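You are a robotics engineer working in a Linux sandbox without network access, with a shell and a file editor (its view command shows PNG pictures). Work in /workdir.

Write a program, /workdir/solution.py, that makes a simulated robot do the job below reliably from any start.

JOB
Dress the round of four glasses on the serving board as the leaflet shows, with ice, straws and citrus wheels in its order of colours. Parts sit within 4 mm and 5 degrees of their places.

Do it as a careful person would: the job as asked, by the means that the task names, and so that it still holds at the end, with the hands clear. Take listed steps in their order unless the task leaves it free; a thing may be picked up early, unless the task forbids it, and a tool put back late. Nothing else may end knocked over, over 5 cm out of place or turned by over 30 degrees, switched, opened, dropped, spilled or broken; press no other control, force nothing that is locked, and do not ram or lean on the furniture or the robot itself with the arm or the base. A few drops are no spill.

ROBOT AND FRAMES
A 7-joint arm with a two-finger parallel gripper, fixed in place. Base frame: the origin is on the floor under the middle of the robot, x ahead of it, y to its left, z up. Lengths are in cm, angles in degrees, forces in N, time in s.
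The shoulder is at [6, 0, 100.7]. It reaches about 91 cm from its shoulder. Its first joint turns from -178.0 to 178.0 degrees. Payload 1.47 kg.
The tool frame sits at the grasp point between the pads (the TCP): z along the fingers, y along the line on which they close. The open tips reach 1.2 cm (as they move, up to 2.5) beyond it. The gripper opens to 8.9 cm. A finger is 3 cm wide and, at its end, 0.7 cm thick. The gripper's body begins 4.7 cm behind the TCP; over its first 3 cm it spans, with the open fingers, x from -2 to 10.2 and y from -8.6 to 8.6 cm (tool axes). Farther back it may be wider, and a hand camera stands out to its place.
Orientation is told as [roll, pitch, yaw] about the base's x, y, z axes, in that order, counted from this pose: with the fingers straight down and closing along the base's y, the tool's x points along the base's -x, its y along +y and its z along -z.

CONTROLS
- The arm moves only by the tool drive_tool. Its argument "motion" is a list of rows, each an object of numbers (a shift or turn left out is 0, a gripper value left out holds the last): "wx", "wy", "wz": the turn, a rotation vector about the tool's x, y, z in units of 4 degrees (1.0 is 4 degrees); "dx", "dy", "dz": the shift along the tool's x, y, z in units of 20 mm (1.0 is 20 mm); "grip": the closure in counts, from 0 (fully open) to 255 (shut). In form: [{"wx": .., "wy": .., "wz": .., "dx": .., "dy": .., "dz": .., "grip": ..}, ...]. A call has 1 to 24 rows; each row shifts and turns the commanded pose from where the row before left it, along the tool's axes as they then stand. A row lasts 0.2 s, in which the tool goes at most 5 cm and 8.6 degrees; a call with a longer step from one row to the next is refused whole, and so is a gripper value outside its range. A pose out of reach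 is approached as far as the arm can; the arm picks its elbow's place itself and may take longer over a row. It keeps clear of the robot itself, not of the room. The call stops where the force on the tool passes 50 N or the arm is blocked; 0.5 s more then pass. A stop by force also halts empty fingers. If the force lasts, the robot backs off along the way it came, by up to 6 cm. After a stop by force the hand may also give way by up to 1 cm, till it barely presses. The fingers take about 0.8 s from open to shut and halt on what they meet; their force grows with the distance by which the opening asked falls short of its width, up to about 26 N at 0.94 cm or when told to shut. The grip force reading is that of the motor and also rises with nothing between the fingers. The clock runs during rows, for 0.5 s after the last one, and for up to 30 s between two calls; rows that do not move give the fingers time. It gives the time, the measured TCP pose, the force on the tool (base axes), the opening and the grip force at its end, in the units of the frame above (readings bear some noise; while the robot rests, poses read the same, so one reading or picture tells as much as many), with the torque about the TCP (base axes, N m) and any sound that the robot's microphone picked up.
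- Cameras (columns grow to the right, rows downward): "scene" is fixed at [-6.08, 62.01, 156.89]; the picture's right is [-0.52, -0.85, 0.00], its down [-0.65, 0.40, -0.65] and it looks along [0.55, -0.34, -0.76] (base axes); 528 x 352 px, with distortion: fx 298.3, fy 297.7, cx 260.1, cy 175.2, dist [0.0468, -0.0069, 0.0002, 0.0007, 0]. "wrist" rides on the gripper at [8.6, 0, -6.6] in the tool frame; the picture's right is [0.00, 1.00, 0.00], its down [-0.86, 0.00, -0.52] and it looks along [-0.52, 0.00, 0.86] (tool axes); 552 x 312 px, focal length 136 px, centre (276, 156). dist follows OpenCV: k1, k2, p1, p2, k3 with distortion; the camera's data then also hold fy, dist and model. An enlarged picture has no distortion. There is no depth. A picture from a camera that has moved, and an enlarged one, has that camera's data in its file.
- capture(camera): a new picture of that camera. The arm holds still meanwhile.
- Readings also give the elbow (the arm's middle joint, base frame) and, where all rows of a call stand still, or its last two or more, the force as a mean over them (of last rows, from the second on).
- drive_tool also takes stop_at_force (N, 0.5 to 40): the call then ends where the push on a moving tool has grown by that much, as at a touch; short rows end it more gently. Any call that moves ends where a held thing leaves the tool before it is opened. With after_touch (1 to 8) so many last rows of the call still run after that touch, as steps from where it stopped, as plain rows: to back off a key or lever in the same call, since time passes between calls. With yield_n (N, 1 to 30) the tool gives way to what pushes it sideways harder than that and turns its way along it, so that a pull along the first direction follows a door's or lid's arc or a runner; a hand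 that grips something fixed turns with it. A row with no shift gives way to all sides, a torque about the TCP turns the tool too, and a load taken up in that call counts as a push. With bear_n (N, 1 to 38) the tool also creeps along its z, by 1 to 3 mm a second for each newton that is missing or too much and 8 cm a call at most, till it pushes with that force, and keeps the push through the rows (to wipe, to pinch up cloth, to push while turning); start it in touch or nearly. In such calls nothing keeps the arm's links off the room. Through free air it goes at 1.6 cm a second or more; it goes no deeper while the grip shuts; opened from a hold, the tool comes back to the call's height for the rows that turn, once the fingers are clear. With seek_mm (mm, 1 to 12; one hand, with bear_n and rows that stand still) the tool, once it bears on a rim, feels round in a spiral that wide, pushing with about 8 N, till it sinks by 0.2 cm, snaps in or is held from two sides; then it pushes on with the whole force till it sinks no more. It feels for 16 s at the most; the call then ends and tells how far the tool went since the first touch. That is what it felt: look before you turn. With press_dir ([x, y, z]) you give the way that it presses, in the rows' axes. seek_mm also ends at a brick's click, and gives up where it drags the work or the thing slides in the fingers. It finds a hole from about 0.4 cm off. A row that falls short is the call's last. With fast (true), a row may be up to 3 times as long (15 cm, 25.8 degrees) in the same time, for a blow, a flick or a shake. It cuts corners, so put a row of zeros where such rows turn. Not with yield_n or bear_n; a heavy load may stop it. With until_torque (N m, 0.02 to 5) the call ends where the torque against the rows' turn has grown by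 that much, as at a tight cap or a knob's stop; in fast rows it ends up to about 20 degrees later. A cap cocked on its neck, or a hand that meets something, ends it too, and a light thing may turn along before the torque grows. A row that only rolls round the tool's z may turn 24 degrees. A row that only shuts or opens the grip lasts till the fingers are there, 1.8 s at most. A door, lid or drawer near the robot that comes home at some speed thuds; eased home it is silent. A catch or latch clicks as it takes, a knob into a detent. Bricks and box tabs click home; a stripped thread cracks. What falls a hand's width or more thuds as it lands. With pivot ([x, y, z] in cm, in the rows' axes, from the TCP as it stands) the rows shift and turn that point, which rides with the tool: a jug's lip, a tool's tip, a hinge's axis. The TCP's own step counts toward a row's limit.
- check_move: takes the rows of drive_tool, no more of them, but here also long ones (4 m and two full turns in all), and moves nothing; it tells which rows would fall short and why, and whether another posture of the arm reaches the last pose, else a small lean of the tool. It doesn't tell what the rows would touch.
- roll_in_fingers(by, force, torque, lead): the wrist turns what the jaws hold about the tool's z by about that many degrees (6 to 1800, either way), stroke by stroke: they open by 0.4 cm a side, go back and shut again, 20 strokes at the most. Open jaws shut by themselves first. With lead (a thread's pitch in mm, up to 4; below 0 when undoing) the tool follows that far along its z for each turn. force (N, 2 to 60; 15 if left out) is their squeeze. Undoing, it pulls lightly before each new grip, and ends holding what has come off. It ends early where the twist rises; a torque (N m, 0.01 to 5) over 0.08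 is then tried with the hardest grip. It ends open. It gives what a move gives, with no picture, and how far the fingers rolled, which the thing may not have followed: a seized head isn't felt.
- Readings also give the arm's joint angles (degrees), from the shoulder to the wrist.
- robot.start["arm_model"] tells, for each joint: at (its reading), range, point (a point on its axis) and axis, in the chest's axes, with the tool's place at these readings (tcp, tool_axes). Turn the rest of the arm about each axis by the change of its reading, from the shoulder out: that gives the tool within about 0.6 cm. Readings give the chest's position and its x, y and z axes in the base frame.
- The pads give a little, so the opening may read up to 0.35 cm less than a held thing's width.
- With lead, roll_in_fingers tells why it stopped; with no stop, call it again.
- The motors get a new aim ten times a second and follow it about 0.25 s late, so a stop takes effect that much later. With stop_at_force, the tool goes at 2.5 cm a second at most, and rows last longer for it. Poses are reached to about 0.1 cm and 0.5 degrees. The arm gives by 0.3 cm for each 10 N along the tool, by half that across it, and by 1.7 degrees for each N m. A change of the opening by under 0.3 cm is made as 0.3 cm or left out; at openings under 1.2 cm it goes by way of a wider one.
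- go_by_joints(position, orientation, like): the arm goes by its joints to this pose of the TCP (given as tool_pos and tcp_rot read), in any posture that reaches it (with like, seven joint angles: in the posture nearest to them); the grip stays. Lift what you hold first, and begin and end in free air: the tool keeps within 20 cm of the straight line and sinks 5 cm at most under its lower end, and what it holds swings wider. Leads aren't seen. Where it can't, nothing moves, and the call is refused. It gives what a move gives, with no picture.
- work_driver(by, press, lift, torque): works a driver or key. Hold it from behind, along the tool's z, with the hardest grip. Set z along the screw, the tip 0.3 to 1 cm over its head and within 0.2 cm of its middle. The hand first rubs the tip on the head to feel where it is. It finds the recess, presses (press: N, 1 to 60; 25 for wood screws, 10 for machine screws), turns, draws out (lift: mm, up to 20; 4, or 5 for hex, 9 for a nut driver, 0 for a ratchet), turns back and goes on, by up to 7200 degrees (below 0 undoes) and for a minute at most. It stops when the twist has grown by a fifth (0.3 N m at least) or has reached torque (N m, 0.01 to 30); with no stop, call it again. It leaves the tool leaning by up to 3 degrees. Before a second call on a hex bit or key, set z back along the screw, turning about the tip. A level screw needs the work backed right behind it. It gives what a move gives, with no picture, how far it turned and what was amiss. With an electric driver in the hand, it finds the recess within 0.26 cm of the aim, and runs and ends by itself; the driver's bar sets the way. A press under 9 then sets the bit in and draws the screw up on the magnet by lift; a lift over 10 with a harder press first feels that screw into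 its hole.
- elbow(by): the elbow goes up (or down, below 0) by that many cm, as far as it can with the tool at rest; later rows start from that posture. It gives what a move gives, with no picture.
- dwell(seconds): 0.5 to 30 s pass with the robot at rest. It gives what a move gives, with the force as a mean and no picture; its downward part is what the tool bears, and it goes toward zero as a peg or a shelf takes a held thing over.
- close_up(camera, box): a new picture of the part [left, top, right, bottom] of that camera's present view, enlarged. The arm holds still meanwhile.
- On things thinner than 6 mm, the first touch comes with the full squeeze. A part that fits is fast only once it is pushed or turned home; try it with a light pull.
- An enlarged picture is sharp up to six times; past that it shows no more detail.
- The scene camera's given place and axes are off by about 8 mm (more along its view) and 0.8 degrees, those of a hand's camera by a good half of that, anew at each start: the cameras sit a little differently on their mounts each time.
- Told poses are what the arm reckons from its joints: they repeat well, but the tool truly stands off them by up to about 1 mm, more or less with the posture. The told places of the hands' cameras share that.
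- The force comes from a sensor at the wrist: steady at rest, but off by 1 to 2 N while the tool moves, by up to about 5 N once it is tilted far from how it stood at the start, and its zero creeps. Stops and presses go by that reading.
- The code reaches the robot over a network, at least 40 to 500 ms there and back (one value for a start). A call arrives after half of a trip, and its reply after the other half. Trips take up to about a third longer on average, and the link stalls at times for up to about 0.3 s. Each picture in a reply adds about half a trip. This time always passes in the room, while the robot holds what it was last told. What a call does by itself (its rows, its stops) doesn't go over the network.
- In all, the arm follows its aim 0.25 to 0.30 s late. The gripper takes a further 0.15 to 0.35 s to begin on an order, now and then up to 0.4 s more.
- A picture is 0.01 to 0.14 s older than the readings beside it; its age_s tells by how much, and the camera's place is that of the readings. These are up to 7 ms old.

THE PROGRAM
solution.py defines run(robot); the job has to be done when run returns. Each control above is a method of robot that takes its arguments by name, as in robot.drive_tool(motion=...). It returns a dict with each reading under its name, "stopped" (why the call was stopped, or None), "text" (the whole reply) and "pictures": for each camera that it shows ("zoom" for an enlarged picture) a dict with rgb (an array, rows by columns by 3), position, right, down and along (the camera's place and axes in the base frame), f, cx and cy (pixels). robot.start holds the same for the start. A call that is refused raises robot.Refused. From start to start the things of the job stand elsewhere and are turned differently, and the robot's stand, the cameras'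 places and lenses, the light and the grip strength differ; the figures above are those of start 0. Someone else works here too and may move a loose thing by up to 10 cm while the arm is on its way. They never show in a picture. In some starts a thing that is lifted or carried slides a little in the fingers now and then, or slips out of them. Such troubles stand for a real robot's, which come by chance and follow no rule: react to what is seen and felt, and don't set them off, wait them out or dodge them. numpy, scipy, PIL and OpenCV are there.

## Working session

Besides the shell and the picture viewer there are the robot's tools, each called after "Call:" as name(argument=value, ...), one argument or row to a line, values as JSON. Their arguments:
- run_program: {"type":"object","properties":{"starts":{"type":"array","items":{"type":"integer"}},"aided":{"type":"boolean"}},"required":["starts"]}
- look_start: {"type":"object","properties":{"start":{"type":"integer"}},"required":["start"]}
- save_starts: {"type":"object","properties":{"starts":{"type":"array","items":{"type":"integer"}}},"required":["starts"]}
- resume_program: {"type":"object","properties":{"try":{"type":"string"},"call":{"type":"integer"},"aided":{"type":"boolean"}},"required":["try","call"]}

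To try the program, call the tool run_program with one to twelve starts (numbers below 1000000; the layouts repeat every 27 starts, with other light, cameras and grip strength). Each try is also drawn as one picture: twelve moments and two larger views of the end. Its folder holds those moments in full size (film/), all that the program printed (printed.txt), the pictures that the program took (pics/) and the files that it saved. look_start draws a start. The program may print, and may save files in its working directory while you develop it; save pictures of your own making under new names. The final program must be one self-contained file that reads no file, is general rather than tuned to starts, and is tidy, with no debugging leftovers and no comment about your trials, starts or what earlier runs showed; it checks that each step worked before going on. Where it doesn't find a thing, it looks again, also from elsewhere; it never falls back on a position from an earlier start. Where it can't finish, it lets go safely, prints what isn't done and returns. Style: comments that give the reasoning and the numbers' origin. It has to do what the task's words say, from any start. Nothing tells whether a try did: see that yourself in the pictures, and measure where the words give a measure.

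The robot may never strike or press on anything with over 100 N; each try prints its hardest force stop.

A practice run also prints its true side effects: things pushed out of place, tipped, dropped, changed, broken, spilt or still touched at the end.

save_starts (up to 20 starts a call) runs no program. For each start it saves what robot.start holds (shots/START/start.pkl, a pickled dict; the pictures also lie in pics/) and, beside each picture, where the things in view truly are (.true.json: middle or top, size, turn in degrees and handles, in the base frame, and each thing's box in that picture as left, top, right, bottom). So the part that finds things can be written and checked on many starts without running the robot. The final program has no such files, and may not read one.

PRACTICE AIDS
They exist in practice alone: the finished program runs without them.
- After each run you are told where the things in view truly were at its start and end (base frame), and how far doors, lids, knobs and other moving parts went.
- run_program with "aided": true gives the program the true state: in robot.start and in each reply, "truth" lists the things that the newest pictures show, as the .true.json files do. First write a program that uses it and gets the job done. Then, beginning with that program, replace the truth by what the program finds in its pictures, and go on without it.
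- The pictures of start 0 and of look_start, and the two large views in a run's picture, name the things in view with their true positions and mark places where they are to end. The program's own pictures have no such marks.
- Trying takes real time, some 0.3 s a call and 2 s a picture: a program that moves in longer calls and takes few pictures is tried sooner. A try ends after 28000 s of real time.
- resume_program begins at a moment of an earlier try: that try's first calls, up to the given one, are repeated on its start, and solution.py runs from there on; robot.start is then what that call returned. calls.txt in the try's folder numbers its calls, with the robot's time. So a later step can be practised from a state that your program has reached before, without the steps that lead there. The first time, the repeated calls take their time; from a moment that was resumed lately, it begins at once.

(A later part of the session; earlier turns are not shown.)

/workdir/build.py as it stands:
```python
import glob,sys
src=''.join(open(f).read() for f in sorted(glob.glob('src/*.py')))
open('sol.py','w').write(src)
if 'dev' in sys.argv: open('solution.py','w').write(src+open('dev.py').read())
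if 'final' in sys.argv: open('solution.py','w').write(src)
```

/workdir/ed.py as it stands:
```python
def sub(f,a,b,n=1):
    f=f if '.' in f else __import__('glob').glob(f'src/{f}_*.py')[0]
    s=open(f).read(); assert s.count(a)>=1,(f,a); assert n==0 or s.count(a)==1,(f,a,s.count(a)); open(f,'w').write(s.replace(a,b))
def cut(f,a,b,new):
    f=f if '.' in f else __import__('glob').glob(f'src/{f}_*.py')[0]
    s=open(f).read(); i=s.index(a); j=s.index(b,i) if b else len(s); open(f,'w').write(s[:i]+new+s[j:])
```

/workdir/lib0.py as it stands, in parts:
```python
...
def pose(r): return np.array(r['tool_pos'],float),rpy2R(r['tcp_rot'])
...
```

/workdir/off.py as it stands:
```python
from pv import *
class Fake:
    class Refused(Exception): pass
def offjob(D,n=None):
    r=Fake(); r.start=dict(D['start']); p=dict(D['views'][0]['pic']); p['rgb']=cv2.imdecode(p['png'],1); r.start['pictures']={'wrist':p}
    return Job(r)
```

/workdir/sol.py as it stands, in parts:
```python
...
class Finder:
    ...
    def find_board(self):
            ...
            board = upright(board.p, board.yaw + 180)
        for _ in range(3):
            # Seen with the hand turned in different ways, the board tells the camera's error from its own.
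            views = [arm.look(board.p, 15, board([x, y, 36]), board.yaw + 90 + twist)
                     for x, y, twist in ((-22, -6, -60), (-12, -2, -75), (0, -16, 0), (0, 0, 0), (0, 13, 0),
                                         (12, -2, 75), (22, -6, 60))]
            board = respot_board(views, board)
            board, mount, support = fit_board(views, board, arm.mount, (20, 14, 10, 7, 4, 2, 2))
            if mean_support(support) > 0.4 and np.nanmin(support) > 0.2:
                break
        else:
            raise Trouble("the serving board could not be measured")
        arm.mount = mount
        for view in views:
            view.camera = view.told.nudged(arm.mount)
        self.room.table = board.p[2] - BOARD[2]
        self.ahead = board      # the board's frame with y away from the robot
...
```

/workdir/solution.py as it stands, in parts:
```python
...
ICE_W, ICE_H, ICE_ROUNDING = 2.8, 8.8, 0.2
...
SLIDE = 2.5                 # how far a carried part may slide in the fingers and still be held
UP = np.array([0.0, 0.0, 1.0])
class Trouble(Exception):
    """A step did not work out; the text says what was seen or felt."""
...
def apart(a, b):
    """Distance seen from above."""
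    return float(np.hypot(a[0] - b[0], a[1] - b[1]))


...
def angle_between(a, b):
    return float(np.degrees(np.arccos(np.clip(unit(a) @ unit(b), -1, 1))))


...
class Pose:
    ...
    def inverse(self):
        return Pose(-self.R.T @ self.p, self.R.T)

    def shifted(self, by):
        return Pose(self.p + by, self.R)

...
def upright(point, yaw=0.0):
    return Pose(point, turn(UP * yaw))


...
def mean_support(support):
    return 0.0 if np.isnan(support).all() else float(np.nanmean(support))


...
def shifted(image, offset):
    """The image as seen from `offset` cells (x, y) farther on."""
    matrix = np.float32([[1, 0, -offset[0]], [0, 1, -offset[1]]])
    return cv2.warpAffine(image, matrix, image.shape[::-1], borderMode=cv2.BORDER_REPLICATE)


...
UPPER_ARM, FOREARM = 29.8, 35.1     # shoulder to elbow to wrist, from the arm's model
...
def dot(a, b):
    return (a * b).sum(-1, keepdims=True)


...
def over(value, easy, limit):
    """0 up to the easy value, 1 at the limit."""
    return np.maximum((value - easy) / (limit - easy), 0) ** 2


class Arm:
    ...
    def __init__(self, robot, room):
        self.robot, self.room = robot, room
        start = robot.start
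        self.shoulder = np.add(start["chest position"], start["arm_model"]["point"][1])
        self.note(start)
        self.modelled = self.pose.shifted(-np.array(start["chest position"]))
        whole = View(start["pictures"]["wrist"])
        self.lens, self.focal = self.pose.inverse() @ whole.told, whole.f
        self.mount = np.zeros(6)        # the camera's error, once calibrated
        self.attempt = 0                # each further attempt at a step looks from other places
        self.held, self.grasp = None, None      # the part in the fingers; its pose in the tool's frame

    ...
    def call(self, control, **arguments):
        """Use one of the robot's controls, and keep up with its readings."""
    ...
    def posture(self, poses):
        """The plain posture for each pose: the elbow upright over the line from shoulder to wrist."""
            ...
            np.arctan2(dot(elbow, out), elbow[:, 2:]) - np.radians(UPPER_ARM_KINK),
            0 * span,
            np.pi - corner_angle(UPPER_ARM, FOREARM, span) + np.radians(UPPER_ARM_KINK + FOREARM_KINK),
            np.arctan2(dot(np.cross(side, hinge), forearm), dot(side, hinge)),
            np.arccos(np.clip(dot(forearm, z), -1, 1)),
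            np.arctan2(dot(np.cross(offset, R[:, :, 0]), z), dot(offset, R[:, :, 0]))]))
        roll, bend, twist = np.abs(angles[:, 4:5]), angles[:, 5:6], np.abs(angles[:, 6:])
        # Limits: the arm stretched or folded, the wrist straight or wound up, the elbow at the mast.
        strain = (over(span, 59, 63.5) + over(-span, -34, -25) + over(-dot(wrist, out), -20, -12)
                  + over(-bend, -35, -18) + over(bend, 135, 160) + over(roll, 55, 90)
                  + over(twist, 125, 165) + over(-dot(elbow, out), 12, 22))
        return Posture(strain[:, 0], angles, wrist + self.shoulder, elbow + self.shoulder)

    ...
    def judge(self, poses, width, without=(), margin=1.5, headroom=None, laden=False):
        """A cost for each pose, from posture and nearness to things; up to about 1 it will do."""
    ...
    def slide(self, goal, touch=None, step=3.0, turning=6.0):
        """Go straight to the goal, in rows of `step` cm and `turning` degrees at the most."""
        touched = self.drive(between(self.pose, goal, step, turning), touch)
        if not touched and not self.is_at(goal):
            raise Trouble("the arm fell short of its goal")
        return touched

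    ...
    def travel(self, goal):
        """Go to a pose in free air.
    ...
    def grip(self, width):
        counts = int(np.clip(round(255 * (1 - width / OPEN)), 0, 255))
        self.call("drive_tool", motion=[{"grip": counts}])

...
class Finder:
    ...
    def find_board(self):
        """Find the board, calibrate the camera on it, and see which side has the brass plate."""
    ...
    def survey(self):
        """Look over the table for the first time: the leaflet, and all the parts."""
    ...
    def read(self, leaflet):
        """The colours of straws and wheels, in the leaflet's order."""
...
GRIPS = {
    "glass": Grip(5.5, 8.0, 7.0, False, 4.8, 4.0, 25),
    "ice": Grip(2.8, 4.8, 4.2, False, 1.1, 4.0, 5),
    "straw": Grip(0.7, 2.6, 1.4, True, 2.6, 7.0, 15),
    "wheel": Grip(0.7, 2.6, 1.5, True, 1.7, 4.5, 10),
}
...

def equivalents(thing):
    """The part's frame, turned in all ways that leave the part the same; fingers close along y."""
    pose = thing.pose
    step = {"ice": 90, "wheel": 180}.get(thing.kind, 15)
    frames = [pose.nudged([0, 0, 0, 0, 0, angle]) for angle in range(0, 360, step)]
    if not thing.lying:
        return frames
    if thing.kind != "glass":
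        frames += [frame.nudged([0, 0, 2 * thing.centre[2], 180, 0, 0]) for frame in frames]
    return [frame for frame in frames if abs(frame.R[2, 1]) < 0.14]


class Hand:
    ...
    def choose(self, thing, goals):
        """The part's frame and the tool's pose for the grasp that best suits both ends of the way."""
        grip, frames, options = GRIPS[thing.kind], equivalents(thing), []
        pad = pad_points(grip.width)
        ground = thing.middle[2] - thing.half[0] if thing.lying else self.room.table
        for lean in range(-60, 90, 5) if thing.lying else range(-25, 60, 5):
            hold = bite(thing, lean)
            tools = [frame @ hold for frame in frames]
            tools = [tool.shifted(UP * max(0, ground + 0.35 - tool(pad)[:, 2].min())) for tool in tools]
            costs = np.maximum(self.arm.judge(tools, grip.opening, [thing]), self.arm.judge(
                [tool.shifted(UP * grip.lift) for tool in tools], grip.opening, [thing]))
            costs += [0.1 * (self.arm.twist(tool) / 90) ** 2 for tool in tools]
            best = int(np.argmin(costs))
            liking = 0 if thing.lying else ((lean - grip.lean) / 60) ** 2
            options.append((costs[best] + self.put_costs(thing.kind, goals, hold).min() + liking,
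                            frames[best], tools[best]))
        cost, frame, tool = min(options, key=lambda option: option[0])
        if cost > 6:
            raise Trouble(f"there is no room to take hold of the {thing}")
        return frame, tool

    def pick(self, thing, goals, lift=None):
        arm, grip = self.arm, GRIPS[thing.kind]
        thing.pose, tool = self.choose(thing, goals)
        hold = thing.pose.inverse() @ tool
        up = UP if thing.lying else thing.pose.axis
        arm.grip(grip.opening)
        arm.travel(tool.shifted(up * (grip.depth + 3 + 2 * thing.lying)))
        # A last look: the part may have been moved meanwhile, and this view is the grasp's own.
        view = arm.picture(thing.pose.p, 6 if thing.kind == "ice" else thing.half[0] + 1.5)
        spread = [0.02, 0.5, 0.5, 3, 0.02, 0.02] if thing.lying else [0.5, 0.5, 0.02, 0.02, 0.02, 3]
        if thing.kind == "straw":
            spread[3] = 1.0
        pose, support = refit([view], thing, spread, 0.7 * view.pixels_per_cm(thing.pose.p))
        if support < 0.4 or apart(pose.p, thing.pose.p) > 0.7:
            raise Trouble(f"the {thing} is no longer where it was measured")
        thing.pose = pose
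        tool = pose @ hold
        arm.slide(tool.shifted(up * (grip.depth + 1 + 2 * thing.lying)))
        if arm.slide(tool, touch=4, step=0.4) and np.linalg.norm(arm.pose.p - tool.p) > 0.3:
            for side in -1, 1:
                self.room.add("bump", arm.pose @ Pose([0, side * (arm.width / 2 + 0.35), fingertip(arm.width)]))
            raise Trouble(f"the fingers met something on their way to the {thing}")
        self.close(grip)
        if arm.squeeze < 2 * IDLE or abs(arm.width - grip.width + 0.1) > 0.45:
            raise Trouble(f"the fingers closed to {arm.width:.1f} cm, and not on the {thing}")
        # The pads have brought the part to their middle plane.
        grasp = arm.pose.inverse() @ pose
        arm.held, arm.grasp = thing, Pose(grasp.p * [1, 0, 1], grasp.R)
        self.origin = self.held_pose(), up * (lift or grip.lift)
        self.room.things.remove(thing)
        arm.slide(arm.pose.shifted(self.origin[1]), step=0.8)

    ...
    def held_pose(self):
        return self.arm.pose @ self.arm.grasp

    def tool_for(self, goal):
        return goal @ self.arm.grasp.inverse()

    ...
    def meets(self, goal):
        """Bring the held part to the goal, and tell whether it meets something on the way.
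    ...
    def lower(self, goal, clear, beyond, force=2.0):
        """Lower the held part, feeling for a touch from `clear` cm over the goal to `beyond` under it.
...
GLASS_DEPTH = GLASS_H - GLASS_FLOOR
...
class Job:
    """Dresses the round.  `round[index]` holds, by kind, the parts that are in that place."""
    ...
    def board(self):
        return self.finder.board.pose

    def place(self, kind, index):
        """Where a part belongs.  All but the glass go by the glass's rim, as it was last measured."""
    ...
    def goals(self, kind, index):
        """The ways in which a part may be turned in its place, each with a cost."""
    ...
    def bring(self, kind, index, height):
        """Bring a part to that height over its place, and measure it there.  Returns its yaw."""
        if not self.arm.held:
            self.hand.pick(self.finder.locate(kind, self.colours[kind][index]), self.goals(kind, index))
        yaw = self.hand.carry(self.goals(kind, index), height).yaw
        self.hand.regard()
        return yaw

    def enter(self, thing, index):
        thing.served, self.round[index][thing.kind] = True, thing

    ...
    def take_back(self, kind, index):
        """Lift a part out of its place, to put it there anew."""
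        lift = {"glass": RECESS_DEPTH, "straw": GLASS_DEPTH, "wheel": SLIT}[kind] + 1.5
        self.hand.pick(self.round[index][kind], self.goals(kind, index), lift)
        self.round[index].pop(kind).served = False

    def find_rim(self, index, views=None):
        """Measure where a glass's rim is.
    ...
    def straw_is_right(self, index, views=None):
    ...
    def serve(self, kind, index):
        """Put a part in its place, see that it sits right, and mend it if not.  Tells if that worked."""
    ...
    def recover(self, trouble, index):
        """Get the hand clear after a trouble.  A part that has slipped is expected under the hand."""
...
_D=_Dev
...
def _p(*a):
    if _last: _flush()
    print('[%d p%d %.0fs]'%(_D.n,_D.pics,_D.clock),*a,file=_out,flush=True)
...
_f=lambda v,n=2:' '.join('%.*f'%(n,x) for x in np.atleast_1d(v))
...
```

```bash
cd /workdir && python - <<'E'
from ed import *
sub('h','mean_support(support) > 0.4 and np.nanmin(support) > 0.2','mean_support(support) > 0.55 and np.nanmin(support) > 0.3')
sub('g','''        strain = (over(span, 59, 63.5) + over(-span, -34, -25) + over(-dot(wrist, out), -20, -12)
                  + over(-bend, -35, -18) + over(bend, 135, 160) + over(roll, 55, 90)
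                  + over(twist, 125, 165) + over(-dot(elbow, out), 12, 22))
''','''        # A straight wrist does little harm while the hand stays in the arm's plane.
        short = self.reach - span
        strain = (over(-short, -5.9, -1.4) + over(-short, -1.2, -0.6) + over(-span, -34, -25)
                  + over(-bend, -35, -18) * np.interp(roll, [15, 45], [0.4, 1]) + over(bend, 135, 160)
                  + over(roll, 55, 90) + over(twist, 125, 165)
                  + over(-dot(wrist, out), -20, -12) + over(-dot(elbow, out), 12, 22))
''')
sub('g','''        self.attempt = 0 ''','''        self.reach = UPPER_ARM + FOREARM    # of the wrist; less is assumed after falling short
        self.attempt = 0 ''')
sub('g','''            raise Trouble("the arm fell short of its goal")''','''            self.reach = max(self.reach - 0.3, UPPER_ARM + FOREARM - 1.5)
            raise Trouble("the arm fell short of its goal")''')
sub('i','''def equivalents(thing):''','''def way_out(thing):
    """The direction in which a part comes free."""
    return thing.pose.axis if thing.kind == "straw" and not thing.lying else UP


def hovering(thing, tool, gap):
    """Where the fingers are `gap` over a part.  Leaning far, they come from behind, which saves reach."""
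    up = UP if thing.lying else thing.pose.axis
    behind = (tool.axis @ up) * up - tool.axis
    way = up + behind * np.interp(angle_between(-tool.axis, up), [35, 55], [0, 1]) * (not thing.lying)
    return tool.shifted(way * (GRIPS[thing.kind].depth + 2 * thing.lying + gap))


def equivalents(thing):''')
sub('i','range(-25, 60, 5)','range(-25, 70, 5)')
sub('i','''            costs = np.maximum(self.arm.judge(tools, grip.opening, [thing]), self.arm.judge(
                [tool.shifted(UP * grip.lift) for tool in tools], grip.opening, [thing]))
''','''            lifted = [tool.shifted(way_out(thing) * grip.lift) for tool in tools]
            before = [hovering(thing, tool, 1) for tool in tools]
            costs = np.max([self.arm.judge(poses, grip.opening, [thing]) for poses in (tools, lifted, before)], 0)
''')
sub('i','''        up = UP if thing.lying else thing.pose.axis
        arm.grip(grip.opening)
        arm.travel(tool.shifted(up * (grip.depth + 3 + 2 * thing.lying)))
''','''        arm.grip(grip.opening)
        arm.travel(hovering(thing, tool, 3))
''')
sub('i','''        arm.slide(tool.shifted(up * (grip.depth + 1 + 2 * thing.lying)))
''','''        arm.slide(hovering(thing, tool, 1))
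''')
sub('i','up * (lift or grip.lift)','way_out(thing) * (lift or grip.lift)')
E
python build.py; sed -i '/^for f in sorted/,+1d; /^for l in D/,+1d' t20.py; cat >> t20.py <<'E'
f,t=hand.choose(g,job.goals('glass',3)); print(arm.posture([t,hovering(g,t,3)]))
E
python t20.py | tail -8
cat > x2.py <<'E'

# ---- straw release experiment
def _sT(job,index,tag,fit=True):
    arm=job.arm; g=job.round[index]['glass'].pose.p; B=upright(g,job.board.yaw)
    arm.call('close_up',camera='wrist',box=[161,60,391,190])
    o=''
    for key,z in ('straw',85.9),('ice b',80.8):
        c=[t for t in _D.truth if key in t['name'] and apart(t['centre'],g)<3]
        if c: p=B.inverse()(c[0]['centre']); o+=' %s %.2f %.2f z%.1f t%d'%(key[0],p[0],p[1],c[0]['centre'][2],c[0]['tilt'])
    return tag+o
def _xrun(robot):
    job=Job(robot); f,arm,hand,room=job.finder,job.arm,job.hand,job.room
    f.find_board(); job.colours['straw'],job.colours['wheel']=f.read(f.survey())
    for i in range(4): job.serve('glass',i)
    for i in 1,2: job.serve('ice',i)
    rng=np.random.default_rng(int(abs(job.board.p[0]*100)))
    order=list(rng.permutation(6))+list(rng.permutation(6))+list(rng.permutation(6))
    for k,mode in enumerate(order):
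        index=1+k%2; wall,end=mode%2,mode//2
        try:
            if 'straw' in job.round[index]: job.straw_is_right(index); job.take_back('straw',index)
            back=job.board.R[:,1]
            yaw=job.bring('straw',index,GLASS_DEPTH+SLIDE+1); job.find_rim(index)
            goal=upright(job.place('straw',index).p-0.02*back,yaw)
            o=0.15*wall
            for outwards,height in (-0.5,GLASS_DEPTH+1),(-0.5,ICE_H+2),(o,ICE_H+1),(o,ICE_H-1):
                if hand.meets(goal.shifted(outwards*back+height*UP)): raise Trouble('met')
            arm.slide(hand.tool_for(goal).shifted(UP*5)); arm.slide(hand.tool_for(goal).shifted(UP*0.8),step=.4)
            L=[_sT(job,index,'pre')]
            hand.lower(goal,0.8,0.8); L.append(_sT(job,index,'floor'))
            if end==0: arm.slide(arm.pose.shifted(UP*0.1))
            if end==2: arm.slide(arm.pose.shifted(UP*0.3))
            e=goal.inverse()@hand.held_pose(); e=upright(0*UP,job.board.yaw).inverse()(hand.held_pose()([0,0,-19])-goal([0,0,-19]))
            thing=arm.held; thing.pose=hand.held_pose(); job.enter(thing,index); arm.held=None; room.things.append(thing)
            arm.grip(1.4); L.append(_sT(job,index,'open'))
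            arm.slide(arm.pose.shifted(UP*5.1),step=1.0); L.append(_sT(job,index,'up'))
            arm.call('dwell',seconds=8); L.append(_sT(job,index,'late'))
            _p('XX wall',wall,'end',end,'foot',_f(e),' | '.join(L))
        except Trouble as t:
            _p('XX trouble',t); job.recover(t,index)
_run=_xrun
E
python build.py dev; cat x2.py >> solution.py; python -c "import solution"
```

```text
75 2.07 2.07 63.2 [ 73.  69.   0.  49. -87.  25. 101.]
75 3.01 3.01 64.2 [ 63.  76.   0.  39.  87.  42. -95.]
Posture(strain=array([1.27395804, 0.49422111]), angles=array([[ 70.98520204,  68.73011975,   0.        ,  47.64414923,
        -16.57530986,  20.43809597,  25.74310787],
       [ 71.10544499,  46.61167259,   0.        ,  72.52401336,
        -19.25960004,  17.84254962,  28.64295221]]), wrist=array([[ 26.64114427,  59.90597791,  98.18936271],
       [ 24.97598459,  55.4515077 , 107.14228814]]), elbow=array([[ 15.52692533,  27.65500368, 106.45730071],
       [ 14.0712891 ,  23.5916189 , 117.0440608 ]]))
```

Call:
run_program(
  starts=[11,13,14,17],
  aided=true,
)

```text
start 11: the program ran to its end; ended at 1240 s after 858 calls; force stops 0; side effects: none; picture: runs/027_start11/film.png
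truly, at the start (base frame, cm): serving board middle [44.0, 45.2, 75.1], turned -48.0 degrees; collins glass middle [21.1, 52.4, 81.1], turned -101.0 degrees; long ice block middle [27.6, 68.7, 79.0], turned -133.0 degrees; cocktail straw middle [65.5, 19.0, 84.3], turned 132.0 degrees; lime wheel middle [63.7, 26.8, 78.4], turned -48.0 degrees; collins glass middle [44.7, 67.6, 80.7], turned 4.0 degrees; long ice block middle [28.5, 30.7, 78.4], turned 12.0 degrees; cocktail straw middle [56.6, 10.9, 84.3], turned 132.0 degrees; orange wheel middle [53.4, 17.4, 78.4], turned -48.0 degrees; collins glass middle [7.3, 58.8, 81.3], turned 44.0 degrees; long ice block middle [54.7, 47.7, 78.4], turned 96.0 degrees; cocktail straw middle [69.9, 23.0, 84.3], turned 132.0 degrees; collins glass middle [19.9, 71.7, 81.3], turned 86.0 degrees; long ice block middle [26.0, 53.1, 75.4], turned 17.0 degrees; cocktail straw middle [61.0, 14.9, 84.3], turned 132.0 degrees; lemon wheel middle [58.6, 22.1, 78.4], turned -48.0 degrees
truly, at the end (base frame, cm): serving board middle [44.0, 45.2, 75.1], turned -48.0 degrees; collins glass middle [35.4, 54.6, 81.9], turned 107.0 degrees; long ice block middle [27.6, 68.7, 79.0], turned -133.0 degrees; cocktail straw middle [65.5, 19.0, 84.3], turned 132.0 degrees; lime wheel middle [63.7, 26.8, 78.4], turned -48.0 degrees; collins glass middle [52.7, 35.7, 81.9], turned -89.0 degrees; long ice block middle [40.8, 48.0, 80.8], turned 130.0 degrees; cocktail straw middle [42.6, 49.6, 85.9], turned 47.0 degrees; orange wheel middle [53.4, 17.4, 78.4], turned -48.0 degrees; collins glass middle [41.2, 48.2, 81.9], turned -139.0 degrees; long ice block middle [46.9, 41.8, 80.8], turned -139.0 degrees; cocktail straw middle [48.3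, 42.7, 85.9], turned 150.0 degrees; collins glass middle [47.0, 41.9, 81.9], turned -36.0 degrees; long ice block middle [26.0, 53.1, 75.4], turned 17.0 degrees; cocktail straw middle [61.0, 14.9, 84.3], turned 132.0 degrees; lemon wheel middle [58.6, 22.1, 78.4], turned -48.0 degrees
calls 858 pics 241 clock 1240 real 1154

start 13: the program ran to its end; ended at 1475 s after 961 calls; force stops 0; side effects: none; picture: runs/027_start13/film.png
truly, at the start (base frame, cm): serving board middle [50.9, 37.6, 75.1], turned -45.0 degrees; collins glass middle [51.1, 58.2, 80.7], turned -119.0 degrees; long ice block middle [50.6, 26.5, 78.4], turned 15.0 degrees; cocktail straw middle [68.2, 11.9, 84.3], turned 138.0 degrees; lime wheel middle [65.7, 19.6, 78.4], turned -42.0 degrees; collins glass middle [34.2, 81.0, 81.1], turned 114.0 degrees; long ice block middle [24.8, 65.6, 79.0], turned 163.0 degrees; cocktail straw middle [60.2, 3.0, 84.3], turned 138.0 degrees; orange wheel middle [56.4, 9.1, 78.4], turned -42.0 degrees; collins glass middle [25.6, 52.4, 81.3], turned -176.0 degrees; long ice block middle [44.9, 16.8, 78.4], turned -168.0 degrees; cocktail straw middle [72.2, 16.4, 84.3], turned 138.0 degrees; collins glass middle [30.0, 60.2, 81.3], turned 57.0 degrees; long ice block middle [27.6, 42.5, 78.4], turned 21.0 degrees; cocktail straw middle [64.2, 7.4, 84.3], turned 138.0 degrees; lemon wheel middle [61.0, 14.3, 78.4], turned -42.0 degrees
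truly, at the end (base frame, cm): serving board middle [50.9, 37.6, 75.1], turned -45.0 degrees; collins glass middle [53.8, 34.5, 81.9], turned 151.0 degrees; long ice block middle [50.6, 26.5, 78.4], turned 15.0 degrees; cocktail straw middle [68.2, 11.9, 84.3], turned 138.0 degrees; lime wheel middle [65.7, 19.6, 78.4], turned -42.0 degrees; collins glass middle [65.5, 41.4, 76.8], turned 120.0 degrees; long ice block middle [24.8, 65.6, 79.0], turned 163.0 degrees; cocktail straw middle [48.9, 41.7, 85.9], turned -171.0 degrees; orange wheel middle [56.4, 9.1, 78.4], turned -42.0 degrees; collins glass middle [42.0, 46.6, 81.9], turned 23.0 degrees; long ice block middle [47.8, 40.4, 80.8], turned 135.0 degrees; cocktail straw middle [55.2, 35.8, 85.9], turned -64.0 degrees; collins glass middle [47.9, 40.6, 81.9], turned -96.0 degrees; long ice block middle [53.6, 34.4, 80.8], turned -47.0 degrees; cocktail straw middle [64.2, 7.4, 84.3], turned 138.0 degrees; lemon wheel middle [61.0, 14.3, 78.4], turned -42.0 degrees
Glass 4: the glass slipped out of the fingers.
Glass 4: no glass was found.
calls 961 pics 301 clock 1475 real 1309

start 14: the program ran to its end; ended at 1524 s after 976 calls; force stops 0; side effects: none; picture: runs/027_start14/film.png
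truly, at the start (base frame, cm): serving board middle [50.0, -7.5, 75.1], turned -90.0 degrees; collins glass middle [39.9, 18.3, 81.3], turned 86.0 degrees; long ice block middle [41.6, -22.8, 78.4], turned 29.0 degrees; cocktail straw middle [59.9, -42.6, 84.3], turned 87.0 degrees; lime wheel middle [64.3, -35.8, 78.4], turned -93.0 degrees; collins glass middle [32.5, 31.3, 81.3], turned -37.0 degrees; long ice block middle [61.9, -6.9, 78.4], turned -158.0 degrees; cocktail straw middle [48.0, -42.0, 84.3], turned 87.0 degrees; orange wheel middle [50.3, -35.1, 78.4], turned -93.0 degrees; collins glass middle [63.6, 8.0, 80.7], turned 142.0 degrees; long ice block middle [26.6, -20.1, 78.4], turned -47.0 degrees; cocktail straw middle [65.9, -42.9, 84.3], turned 87.0 degrees; collins glass middle [63.9, 21.5, 80.7], turned -28.0 degrees; long ice block middle [57.7, -1.1, 78.4], turned 9.0 degrees; cocktail straw middle [54.0, -42.3, 84.3], turned 87.0 degrees; lemon wheel middle [57.3, -35.5, 78.4], turned -93.0 degrees
truly, at the end (base frame, cm): serving board middle [50.0, -7.5, 75.1], turned -90.0 degrees; collins glass middle [50.0, 5.3, 81.9], turned 71.0 degrees; long ice block middle [50.0, -11.8, 80.8], turned -91.0 degrees; cocktail straw middle [59.9, -42.6, 84.3], turned 87.0 degrees; lime wheel middle [64.3, -35.8, 78.4], turned -93.0 degrees; collins glass middle [50.0, -3.3, 81.9], turned 112.0 degrees; long ice block middle [61.9, -6.9, 78.4], turned -158.0 degrees; cocktail straw middle [52.0, -3.4, 85.9], turned 144.0 degrees; orange wheel middle [50.3, -35.1, 78.4], turned -93.0 degrees; collins glass middle [50.0, -11.7, 81.9], turned -9.0 degrees; long ice block middle [49.8, -3.4, 80.8], turned -90.0 degrees; cocktail straw middle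 [41.8, 0.4, 77.1], turned -74.0 degrees; collins glass middle [49.9, -20.2, 81.9], turned -173.0 degrees; long ice block middle [57.7, -1.1, 78.4], turned 9.0 degrees; cocktail straw middle [53.9, -42.3, 84.3], turned 87.0 degrees
calls 972 pics 307 clock 1524 real 1279

start 17: the program ran to its end; ended at 1495 s after 903 calls; force stops 0; side effects: none; picture: runs/027_start17/film.png
truly, at the start (base frame, cm): serving board middle [43.1, 41.4, 75.1], turned -45.0 degrees; collins glass middle [9.9, 49.6, 80.7], turned 172.0 degrees; long ice block middle [56.3, 44.5, 78.4], turned -122.0 degrees; cocktail straw middle [68.6, 17.5, 84.3], turned 151.0 degrees; lime wheel middle [64.4, 24.4, 78.4], turned -29.0 degrees; collins glass middle [25.7, 61.4, 81.3], turned -102.0 degrees; long ice block middle [44.7, 62.0, 78.4], turned 36.0 degrees; cocktail straw middle [62.7, 7.0, 84.3], turned 151.0 degrees; orange wheel middle [57.6, 12.2, 78.4], turned -29.0 degrees; collins glass middle [35.3, 76.4, 80.7], turned 178.0 degrees; long ice block middle [19.0, 38.4, 75.4], turned 166.0 degrees; cocktail straw middle [71.5, 22.7, 84.3], turned 151.0 degrees; collins glass middle [38.0, 60.0, 81.0], turned -140.0 degrees; long ice block middle [42.8, 17.6, 78.4], turned 22.0 degrees; cocktail straw middle [65.7, 12.3, 84.3], turned 151.0 degrees; lemon wheel middle [61.0, 18.3, 78.4], turned -29.0 degrees
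truly, at the end (base frame, cm): serving board middle [43.1, 41.4, 75.1], turned -45.0 degrees; collins glass middle [34.2, 50.6, 81.9], turned 97.0 degrees; long ice block middle [46.3, 38.5, 80.8], turned -47.0 degrees; cocktail straw middle [68.6, 17.5, 84.3], turned 151.0 degrees; lime wheel middle [64.4, 24.4, 78.4], turned -29.0 degrees; collins glass middle [40.2, 44.6, 81.9], turned 109.0 degrees; long ice block middle [44.7, 62.0, 78.4], turned 36.0 degrees; cocktail straw middle [41.5, 46.0, 85.9], turned -170.0 degrees; orange wheel middle [57.6, 12.2, 78.4], turned -29.0 degrees; collins glass middle [52.4, 32.3, 81.9], turned -167.0 degrees; long ice block middle [19.0, 38.4, 75.4], turned 166.0 degrees; cocktail straw middle [47.8, 39.9, 85.9], turned -171.0 degrees; collins glass middle [46.3, 38.5, 81.9], turned 85.0 degrees; long ice block middle [40.1, 44.5, 80.8], turned -45.0 degrees; cocktail straw middle [65.7, 12.3, 84.3], turned 151.0 degrees; lemon wheel middle [61.0, 18.3, 78.4], turned -29.0 degrees
calls 903 pics 248 clock 1494 real 1365
```

```bash
cd /workdir && grep -h "XX" runs/027*/log.txt | cut -d']' -f2- | sed 's/ z85.9//g; s/ z80.8 t0//g; s/ XX //; s/wall /w/; s/ end /e/' | sort -s -k1,1 | cut -c1-230
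```

```text
trouble the orange straw is no longer where it was measured
trouble met
trouble no blue straw was found
trouble no blue straw was found
trouble no blue straw was found
trouble no blue straw was found
trouble no blue straw was found
w0e0 foot -0.02 -0.07 -0.34 pre s -0.05 2.06 z87.0 t2 i -0.02 -0.13 | floor s -0.12 1.99 t2 i -0.02 -0.13 | open s 0.02 2.00 t3 i -0.02 -0.13 | up s 0.02 2.00 t3 i -0.02 -0.13 | late s 0.02 2.00 t3 i -0.02 -0.13
w0e0 foot -0.03 0.03 -0.02 pre s -0.05 1.58 z86.1 t2 i 0.03 -0.25 | floor s -0.05 1.58 t2 i 0.03 -0.25 | open s -0.05 1.44 t3 i 0.03 -0.25 | up s -0.05 1.44 t3 i 0.03 -0.25 | late s -0.05 1.44 t3 i 0.03 -0.25
w0e0 foot -0.01 -0.00 0.18 pre s -0.10 1.97 z86.8 t1 i -0.12 -0.44 | floor s -0.10 1.97 t0 i -0.12 -0.44 | open s -0.10 1.97 t0 i -0.12 -0.44 | up s -0.02 1.90 t1 i -0.12 -0.44 | late s -0.02 1.90 t1 i -0.12 -0.44
w0e0 foot -0.04 -0.02 0.12 pre s 0.00 1.86 z86.5 t1 i 0.09 -0.19 | floor s 0.08 1.93 t1 i 0.09 -0.19 | open s 0.08 1.65 t1 i 0.09 -0.19 | up s 0.08 1.65 t1 i 0.09 -0.19 | late s 0.08 1.65 t1 i 0.09 -0.19
w0e0 foot -0.01 -0.03 0.14 pre s 0.07 1.91 z86.7 t0 i 0.08 -0.21 | floor s -0.00 1.84 t0 i 0.08 -0.21 | open s -0.01 1.98 t0 i 0.08 -0.21 | up s -0.01 1.98 t0 i 0.08 -0.21 | late s -0.01 1.98 t0 i 0.08 -0.21
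w0e0 foot 0.00 -0.06 0.31 pre s 0.08 1.53 z86.1 t3 i 0.08 -0.16 | floor s 0.15 1.60 t3 i 0.08 -0.16 | open s -0.14 1.60 t3 i 0.08 -0.16 | up s -0.07 1.53 t3 i 0.08 -0.16 | late s -0.07 1.53 t3 i 0.08 -0.16
w0e0 foot 0.04 0.00 0.22 pre s -0.10 1.88 z86.6 t0 i 0.10 -0.22 | floor s 0.10 1.88 z86.0 t0 i 0.10 -0.22 | open s 0.00 1.88 t1 i 0.10 -0.22 | up s 0.20 1.88 t0 i 0.10 -0.22 | late s 0.20 1.88 t0 i 0.10 -0.22
w0e0 foot 0.13 0.05 0.13 pre s 0.11 1.69 z86.7 t1 i 0.12 -0.21 | floor s 0.11 1.69 t1 i 0.12 -0.21 | open s 0.01 1.99 t0 i 0.12 -0.21 | up s 0.11 1.99 t0 i 0.12 -0.21 | late s 0.11 1.99 t0 i 0.12 -0.21
w0e0 foot -0.02 0.05 0.15 pre s 0.01 1.88 z86.6 t1 i 0.12 -0.22 | floor s 0.11 1.98 t1 i 0.12 -0.22 | open s 0.01 1.78 t0 i 0.12 -0.22 | up s -0.09 1.87 t1 i 0.12 -0.22 | late s -0.09 1.87 t1 i 0.12 -0.22
w0e0 foot 0.14 -0.05 0.03 pre s -0.10 1.90 z86.8 t1 i -0.05 -0.15 | floor s 0.04 1.90 t0 i -0.05 -0.15 | open s 0.11 1.69 t1 i -0.05 -0.15 | up s 0.04 1.90 t1 i -0.05 -0.15 | late s 0.04 1.90 t1 i -0.05 -0.15
w0e0 foot 0.03 -0.07 0.12 pre s -0.07 1.75 z86.5 t0 i -0.08 -0.23 | floor s 0.00 1.82 t1 i -0.08 -0.23 | open s 0.14 1.68 t1 i -0.08 -0.23 | up s -0.14 1.54 t1 i -0.08 -0.23 | late s -0.14 1.54 t1 i -0.08 -0.23
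w0e0 foot 0.06 -0.20 0.07 pre s -0.11 1.92 z86.6 t0 i -0.12 -0.20 | floor s -0.04 1.70 t1 i -0.12 -0.20 | open s 0.24 1.84 t1 i -0.12 -0.20 | up s 0.31 1.77 t0 i -0.12 -0.20 | late s 0.17 1.77 t0 i -0.12 -0.20
w0e1 foot 0.05 -0.02 0.35 pre s -0.03 1.81 z86.2 t1 i -0.01 -0.10 | floor s 0.04 1.88 t1 i -0.01 -0.10 | open s -0.04 1.95 t0 i -0.01 -0.10 | up s -0.04 1.95 t0 i -0.01 -0.10 | late s -0.04 1.95 t0 i -0.01 -0.10
w0e1 foot -0.00 0.07 -0.11 pre s -0.05 2.04 z86.7 t0 i -0.02 -0.15 | floor s -0.05 2.04 t0 i -0.02 -0.15 | open s -0.17 1.47 t3 i -0.02 -0.15 | up s -0.17 1.47 t3 i -0.02 -0.15 | late s -0.17 1.47 t3 i -0.02 -0.15
w0e1 foot -0.09 -0.15 0.14 pre s 0.04 1.58 t2 i -0.02 -0.12 | floor s 0.04 1.58 t2 i -0.02 -0.12 | open s 0.25 1.52 t3 i -0.02 -0.12 | up s 0.25 1.52 t3 i -0.02 -0.12 | late s 0.25 1.52 t3 i -0.02 -0.12
w0e1 foot -0.04 -0.04 -0.01 pre s 0.01 1.72 z86.6 t1 i 0.09 -0.19 | floor s 0.01 1.86 t0 i 0.09 -0.19 | open s 0.08 1.79 t1 i 0.09 -0.19 | up s 0.08 1.93 t0 i 0.09 -0.19 | late s 0.08 1.93 t0 i 0.09 -0.19
w0e1 foot 0.07 -0.07 -0.08 pre s -0.00 1.87 z86.6 t0 i -0.06 -0.32 | floor s 0.07 1.94 t0 i -0.06 -0.32 | open s -0.07 1.94 t0 i -0.06 -0.32 | up s -0.00 2.01 t1 i -0.06 -0.32 | late s -0.00 2.01 t1 i -0.06 -0.32
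w0e1 foot 0.01 0.01 0.51 pre s 0.00 1.46 z86.1 t2 i -0.06 -0.30 | floor s 0.00 1.46 t2 i -0.06 -0.30 | open s 0.07 1.39 t3 i -0.06 -0.30 | up s 0.07 1.39 t3 i -0.06 -0.30 | late s 0.07 1.39 t3 i -0.06 -0.30
w0e1 foot 0.09 -0.04 -0.12 pre s -0.00 1.78 z86.6 t0 i 0.10 -0.02 | floor s -0.00 1.88 t0 i 0.10 -0.02 | open s -0.00 1.78 t0 i 0.10 -0.02 | up s -0.00 1.78 t0 i 0.10 -0.02 | late s -0.00 1.78 t0 i 0.10 -0.02
w0e1 foot 0.02 0.03 -0.09 pre s 0.12 2.00 z86.7 t0 i 0.12 -0.20 | floor s 0.02 2.00 t0 i 0.12 -0.20 | open s 0.12 2.00 t1 i 0.12 -0.20 | up s -0.08 2.00 t1 i 0.12 -0.20 | late s -0.08 2.00 t1 i 0.12 -0.20
w0e1 foot 0.08 0.09 -0.01 pre s 0.02 1.88 z86.5 t0 i 0.12 -0.21 | floor s 0.12 1.99 z86.0 t1 i 0.12 -0.21 | open s 0.12 1.89 t1 i 0.12 -0.21 | up s -0.08 1.78 t0 i 0.12 -0.21 | late s -0.08 1.78 t0 i 0.12 -0.21
w0e1 foot 0.09 0.10 -0.40 pre s -0.01 1.85 z86.9 t0 i -0.03 -0.13 | floor s 0.06 1.92 z86.0 t1 i -0.03 -0.13 | open s 0.20 1.78 t0 i -0.03 -0.13 | up s 0.13 1.70 t0 i -0.03 -0.13 | late s 0.13 1.70 t0 i -0.03 -0.13
w0e1 foot -0.05 -0.07 -0.02 pre s 0.12 1.69 z86.6 t0 i -0.11 -0.22 | floor s -0.02 1.83 t0 i -0.11 -0.22 | open s 0.19 1.90 t1 i -0.11 -0.22 | up s -0.09 1.90 t1 i -0.11 -0.22 | late s -0.09 1.90 t1 i -0.11 -0.22
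w0e1 foot -0.03 -0.06 -0.09 pre s 0.12 1.69 z86.7 t0 i -0.03 -0.15 | floor s -0.09 1.90 t0 i -0.03 -0.15 | open s 0.20 1.90 t1 i -0.03 -0.15 | up s 0.05 1.90 t0 i -0.03 -0.15 | late s 0.05 1.90 t0 i -0.03 -0.15
w0e2 foot 0.16 0.04 0.37 pre s 0.07 2.00 z86.7 t0 i 0.02 -0.12 | floor s -0.00 1.93 t0 i 0.02 -0.12 | open s -0.06 1.71 t1 i 0.02 -0.12 | up s 0.08 1.72 t0 i 0.02 -0.12 | late s 0.08 1.72 t0 i 0.02 -0.12
w0e2 foot 0.04 0.12 0.30 pre s -0.07 2.00 z86.6 t0 i 0.03 -0.26 | floor s -0.01 2.07 t0 i 0.03 -0.26 | open s -0.21 1.85 t1 i 0.03 -0.26 | up s -0.07 1.86 t1 i 0.03 -0.26 | late s 0.00 1.93 t1 i 0.03 -0.26
w0e2 foot -0.10 -0.01 0.32 pre s 0.05 1.98 z86.6 t0 i 0.01 -0.15 | floor s -0.09 1.97 t0 i 0.01 -0.15 | open s -0.01 1.90 t0 i 0.01 -0.15 | up s -0.01 1.90 t0 i 0.01 -0.15 | late s -0.01 1.90 t0 i 0.01 -0.15
w0e2 foot -0.08 0.00 0.28 pre s -0.06 1.92 z86.8 t0 i -0.05 -0.20 | floor s 0.01 1.85 t1 i -0.05 -0.20 | open s 0.08 1.92 t0 i -0.05 -0.20 | up s 0.08 1.92 t0 i -0.05 -0.20 | late s 0.08 1.92 t0 i -0.05 -0.20
w0e2 foot -0.07 0.05 0.24 pre s 0.10 1.90 z86.6 t0 i 0.11 -0.22 | floor s 0.03 1.97 z86.0 t0 i 0.11 -0.22 | open s 0.03 1.97 t0 i 0.11 -0.22 | up s 0.03 1.97 t0 i 0.11 -0.22 | late s 0.03 1.97 t0 i 0.11 -0.22
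w0e2 foot -0.16 0.13 0.38 pre s 0.10 1.79 z86.7 t0 i 0.11 -0.19 | floor s 0.10 1.93 t1 i 0.11 -0.19 | open s 0.10 1.93 t0 i 0.11 -0.19 | up s 0.03 2.00 t0 i 0.11 -0.19 | late s 0.03 2.00 t0 i 0.11 -0.19
w0e2 foot -0.00 0.01 0.55 pre s 0.02 1.75 z86.4 t2 i 0.12 -0.05 | floor s 0.02 1.75 t1 i 0.12 -0.05 | open s 0.12 1.85 t0 i 0.12 -0.05 | up s 0.12 1.95 t0 i 0.12 -0.05 | late s 0.12 1.95 t0 i 0.12 -0.05
w0e2 foot 0.02 0.01 0.38 pre s -0.09 1.76 z86.5 t1 i -0.11 -0.22 | floor s -0.02 1.83 t1 i -0.11 -0.22 | open s -0.02 1.69 t1 i -0.11 -0.22 | up s -0.02 1.83 t1 i -0.11 -0.22 | late s -0.02 1.83 t1 i -0.11 -0.22
w0e2 foot 0.03 -0.03 0.25 pre s -0.10 1.92 z86.7 t0 i -0.04 -0.13 | floor s -0.10 1.78 t0 i -0.04 -0.13 | open s -0.03 1.85 t1 i -0.04 -0.13 | up s -0.10 1.78 t0 i -0.04 -0.13 | late s -0.10 1.78 t0 i -0.04 -0.13
w0e2 foot 0.02 0.11 0.30 pre s -0.01 1.85 z86.6 t0 i -0.09 -0.20 | floor s -0.01 1.85 t0 i -0.09 -0.20 | open s -0.23 1.50 t2 i -0.09 -0.20 | up s -0.23 1.50 t2 i -0.09 -0.20 | late s -0.23 1.50 t2 i -0.09 -0.20
w1e0 foot -0.05 -0.03 -0.05 pre s -0.03 2.07 z86.9 t1 i 0.00 -0.12 | floor s -0.10 2.00 t1 i 0.00 -0.12 | open s -0.16 1.78 t1 i 0.00 -0.12 | up s -0.02 1.79 t1 i 0.00 -0.12 | late s -0.23 1.85 t1 i 0.00 -0.12
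w1e0 foot -0.07 -0.01 -0.02 pre s -0.04 1.92 z86.7 t1 i -0.01 -0.13 | floor s -0.11 1.99 z86.0 t1 i -0.01 -0.13 | open s -0.25 1.84 t0 i -0.01 -0.13 | up s -0.18 1.91 t0 i -0.01 -0.13 | late s -0.18 1.91 t0 i -0.01 -0.13
w1e0 foot -0.01 0.05 -0.02 pre s 0.04 1.98 z86.6 t1 i -0.00 -0.14 | floor s 0.04 1.98 z86.0 t1 i -0.00 -0.14 | open s -0.02 1.77 t0 i -0.00 -0.14 | up s 0.11 2.06 t1 i -0.00 -0.14 | late s 0.11 2.06 t1 i -0.00 -0.14
w1e0 foot 0.05 -0.03 0.15 pre s 0.08 1.65 z86.7 t2 i 0.09 -0.19 | floor s 0.08 1.65 z86.0 t2 i 0.09 -0.19 | open s 0.22 1.93 t1 i 0.09 -0.19 | up s 0.22 1.65 t1 i 0.09 -0.19 | late s 0.22 1.65 t1 i 0.09 -0.19
w1e0 foot 0.08 0.05 -0.04 pre s 0.06 1.95 z86.8 t0 i -0.07 -0.31 | floor s 0.13 1.88 t1 i -0.07 -0.31 | open s 0.13 1.74 t0 i -0.07 -0.31 | up s 0.13 1.60 t1 i -0.07 -0.31 | late s 0.13 1.74 t0 i -0.07 -0.31
w1e0 foot -0.14 0.04 -0.05 pre s 0.01 1.46 z86.8 t2 i -0.05 -0.31 | floor s -0.06 1.53 t2 i -0.05 -0.31 | open s -0.06 1.81 t1 i -0.05 -0.31 | up s -0.06 1.96 t0 i -0.05 -0.31 | late s -0.06 1.96 t0 i -0.05 -0.31
w1e0 foot -0.07 0.02 0.15 pre s 0.11 1.89 z86.6 t1 i 0.11 -0.21 | floor s 0.01 1.99 t1 i 0.11 -0.21 | open s 0.21 1.89 t1 i 0.11 -0.21 | up s 0.11 1.89 t0 i 0.11 -0.21 | late s 0.11 1.89 t0 i 0.11 -0.21
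w1e0 foot -0.01 0.07 0.20 pre s -0.00 1.81 z86.6 t0 i 0.10 -0.19 | floor s -0.00 1.91 t0 i 0.10 -0.19 | open s -0.10 2.01 t1 i 0.10 -0.19 | up s -0.00 1.91 t0 i 0.10 -0.19 | late s -0.00 1.91 t0 i 0.10 -0.19
w1e0 foot -0.04 0.06 0.10 pre s -0.15 1.70 z86.6 t0 i -0.09 -0.21 | floor s -0.01 1.84 t0 i -0.09 -0.21 | open s 0.06 1.48 t1 i -0.09 -0.21 | up s 0.06 1.48 t1 i -0.09 -0.21 | late s 0.06 1.48 t1 i -0.09 -0.21
w1e0 foot -0.01 0.09 0.03 pre s -0.09 1.79 z86.7 t1 i -0.03 -0.12 | floor s -0.02 1.86 z86.0 t1 i -0.03 -0.12 | open s 0.05 1.79 t0 i -0.03 -0.12 | up s -0.02 1.86 t1 i -0.03 -0.12 | late s -0.02 1.86 t1 i -0.03 -0.12
w1e0 foot 0.11 -0.00 0.01 pre s -0.10 1.93 z86.8 t0 i -0.04 -0.13 | floor s 0.05 1.93 t1 i -0.04 -0.13 | open s 0.05 1.78 t0 i -0.04 -0.13 | up s 0.12 1.85 t0 i -0.04 -0.13 | late s 0.12 1.85 t0 i -0.04 -0.13
w1e1 foot -0.08 0.05 0.10 pre s 0.06 1.99 z86.6 t0 i 0.02 -0.13 | floor s -0.08 1.99 t0 i 0.02 -0.13 | open s -0.01 1.92 t0 i 0.02 -0.13 | up s -0.23 1.98 t1 i 0.02 -0.13 | late s -0.23 1.98 t1 i 0.02 -0.13
w1e1 foot 0.05 0.09 -0.12 pre s -0.06 1.86 z86.7 t1 i 0.04 -0.26 | floor s -0.07 2.00 t1 i 0.04 -0.26 | open s 0.08 2.01 t2 i 0.04 -0.26 | up s 0.15 1.94 t3 i 0.04 -0.26 | late s 1.17 1.42 z85.8 t8 i 0.04 -0.26
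w1e1 foot 0.05 -0.10 0.05 pre s -0.02 1.93 z86.4 t0 i 0.01 -0.26 | floor s 0.05 1.86 t1 i 0.01 -0.26 | open s 0.13 1.66 t0 i 0.01 -0.26 | up s 1.27 1.43 t7 i 0.01 -0.26 | late s 1.27 1.43 t7 i 0.01 -0.26
w1e1 foot 0.01 0.06 -0.14 pre s 0.07 1.92 z86.7 t1 i -0.06 -0.20 | floor s 0.07 1.92 t1 i -0.06 -0.20 | open s 0.00 1.85 t0 i -0.06 -0.20 | up s 0.00 1.71 t1 i -0.06 -0.20 | late s 0.00 1.71 t1 i -0.06 -0.20
w1e1 foot 0.04 0.01 -0.64 pre s 0.01 1.88 z87.3 t1 i -0.05 -0.32 | floor s 0.08 1.81 z86.0 t1 i -0.05 -0.32 | open s 0.15 1.74 t0 i -0.05 -0.32 | up s 0.15 1.74 t0 i -0.05 -0.32 | late s 0.01 1.74 t1 i -0.05 -0.32
w1e1 foot 0.02 -0.01 -0.15 pre s -0.06 1.67 z86.7 t1 i -0.05 -0.31 | floor s 0.01 1.88 t1 i -0.05 -0.31 | open s 0.08 1.81 t0 i -0.05 -0.31 | up s -0.06 1.81 t1 i -0.05 -0.31 | late s 0.08 1.81 t0 i -0.05 -0.31
w1e1 foot 0.01 0.04 -0.16 pre s -0.00 1.95 z86.8 t0 i 0.10 -0.05 | floor s -0.00 1.95 t0 i 0.10 -0.05 | open s -0.00 1.75 t1 i 0.10 -0.05 | up s -0.00 1.75 t0 i 0.10 -0.05 | late s -0.00 1.75 t0 i 0.10 -0.05
w1e1 foot -0.00 0.03 0.08 pre s -0.08 1.87 z86.6 t0 i 0.12 -0.23 | floor s 0.02 1.87 t0 i 0.12 -0.23 | open s 0.12 1.77 t0 i 0.12 -0.23 | up s 0.12 1.97 t1 i 0.12 -0.23 | late s 0.12 1.97 t1 i 0.12 -0.23
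w1e1 foot -0.03 0.05 -0.06 pre s -0.03 1.84 z86.6 t0 i -0.05 -0.14 | floor s -0.03 1.84 t0 i -0.05 -0.14 | open s -0.11 1.77 t0 i -0.05 -0.14 | up s -0.03 1.84 t0 i -0.05 -0.14 | late s -0.03 1.84 t0 i -0.05 -0.14
w1e1 foot -0.08 0.06 -0.13 pre s 0.04 1.77 z86.7 t1 i -0.05 -0.13 | floor s -0.03 1.99 z86.0 t0 i -0.05 -0.13 | open s -0.10 1.92 t0 i -0.05 -0.13 | up s -0.10 1.92 t0 i -0.05 -0.13 | late s -0.10 1.92 t0 i -0.05 -0.13
w1e1 foot -0.07 0.06 -0.00 pre s 0.00 1.69 z86.5 t0 i -0.08 -0.22 | floor s -0.07 1.76 t1 i -0.08 -0.22 | open s -0.14 1.84 t0 i -0.08 -0.22 | up s -0.14 1.84 t0 i -0.08 -0.22 | late s -0.14 1.84 t0 i -0.08 -0.22
w1e2 foot -0.02 0.04 -0.23 pre s -0.01 2.09 z87.3 t2 i 0.02 -0.11 | floor s -0.00 1.94 t3 i 0.03 -0.25 | open s -0.14 1.94 t3 i 0.03 -0.25 | up s -0.14 1.94 t3 i 0.03 -0.25 | late s -0.14 1.94 t3 i 0.03 -0.25
w1e2 foot 0.03 0.09 0.07 pre s 0.02 2.00 z86.7 t1 i -0.02 -0.13 | floor s -0.05 2.06 t1 i -0.02 -0.13 | open s -0.05 2.06 t1 i -0.02 -0.13 | up s -0.04 1.78 t1 i -0.02 -0.13 | late s -0.04 1.78 t1 i -0.02 -0.13
w1e2 foot 0.15 -0.01 0.60 pre s 0.07 1.55 z86.4 t3 i -0.06 -0.15 | floor s 0.07 1.55 z86.0 t3 i -0.06 -0.15 | open s -0.14 1.48 t3 i -0.06 -0.15 | up s -0.14 1.48 t3 i -0.06 -0.15 | late s -0.14 1.48 t3 i -0.06 -0.15
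w1e2 foot 0.16 0.03 0.78 pre s -0.05 1.68 z86.1 t2 i 0.11 -0.15 | floor s 0.17 1.61 t2 i 0.11 -0.15 | open s -0.04 1.54 t3 i 0.11 -0.15 | up s 0.03 1.61 t3 i 0.11 -0.15 | late s 0.03 1.61 t3 i 0.11 -0.15
w1e2 foot -0.03 0.11 0.25 pre s -0.05 1.79 z86.5 t1 i 0.10 -0.19 | floor s -0.05 1.93 t1 i 0.10 -0.19 | open s 0.09 1.93 t1 i 0.10 -0.19 | up s -0.19 1.93 t1 i 0.10 -0.19 | late s -0.19 1.93 t1 i 0.10 -0.19
w1e2 foot 0.00 -0.07 0.40 pre s 0.01 1.98 z86.6 t1 i 0.11 -0.22 | floor s 0.01 1.88 t1 i 0.11 -0.22 | open s 0.01 1.68 t0 i 0.11 -0.22 | up s 0.01 1.68 t0 i 0.11 -0.22 | late s 0.01 1.68 t0 i 0.11 -0.22
w1e2 foot -0.07 0.02 0.36 pre s -0.03 1.84 z86.6 t0 i -0.11 -0.21 | floor s -0.03 1.84 z86.0 t1 i -0.11 -0.21 | open s -0.03 1.70 t1 i -0.11 -0.21 | up s -0.24 1.63 t1 i -0.11 -0.21 | late s -0.24 1.63 t1 i -0.11 -0.21
w1e2 foot -0.07 0.02 0.31 pre s -0.24 1.76 z86.7 t0 i -0.11 -0.22 | floor s -0.09 1.76 z86.0 t0 i -0.11 -0.22 | open s -0.09 1.76 t0 i -0.11 -0.22 | up s -0.24 1.76 t1 i -0.11 -0.22 | late s -0.16 1.83 t0 i -0.11 -0.22
w1e2 foot 0.10 0.03 0.26 pre s -0.16 1.73 z86.7 t0 i -0.03 -0.11 | floor s 0.05 1.94 z86.0 t0 i -0.03 -0.11 | open s 0.05 1.94 t1 i -0.03 -0.11 | up s -0.23 1.94 t1 i -0.03 -0.11 | late s -0.23 1.94 t1 i -0.03 -0.11
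```

```bash
cd /workdir && grep -B8 -A4 "left the tool" runs/027_start1[34]/log.txt | cut -d/ -f3- | cut -c1-190
```

```text
log.txt-[141 p52 235s]    fit glass glass_is_right [52, 53] sup 1.00 1.00 mv 0.01 0.01 0.06 rot -0.0 0.1 0.0 err 0.02 0.11 -0.05 tilt 0.1/0
log.txt-[141 p52 235s]  RIGHT glass 2 -0.02 -0.05 0.04 yaw -44.7 tilt 0.0
log.txt-[141 p52 235s] == glass 3
log.txt-[146 p54 241s]    fit glass measure [54, 55] sup 0.98 1.00 mv -0.21 -0.41 -0.06 rot -7.8 7.9 0.0 err 0.09 0.03 -0.12 tilt 11.1/11
log.txt-[146 p54 241s]  choose glass polar 71 86 85 -12 44 cost 1.28
log.txt-[149 p55 245s]    fit glass pick [56] sup 0.95 mv 0.01 -0.00 -0.00 rot 0.0 0.0 0.0 err 0.07 0.08 -0.13 tilt 11.1/11
log.txt-[153 p55 256s]  picked w 5.36 F 18.4
log.txt-[154 p55 258s] LIKE 10 14 0 96 59 70 -102 got 17 14 4 101 60 56 -98
log.txt:[155 p55 261s] STOP the held thing left the tool; the commanded pose is now the measured one
log.txt-[155 p55 261s] TROUBLE in carry the glass slipped out of the fingers
log.txt-[157 p55 266s]  ! search_round
log.txt-[161 p57 271s]   leads ('glass', None) 0.16 | 0.16 0.15 0.11
log.txt-[185 p69 296s]   leads ('glass', None) 0.15 | 0.15 0.14 0.13
```

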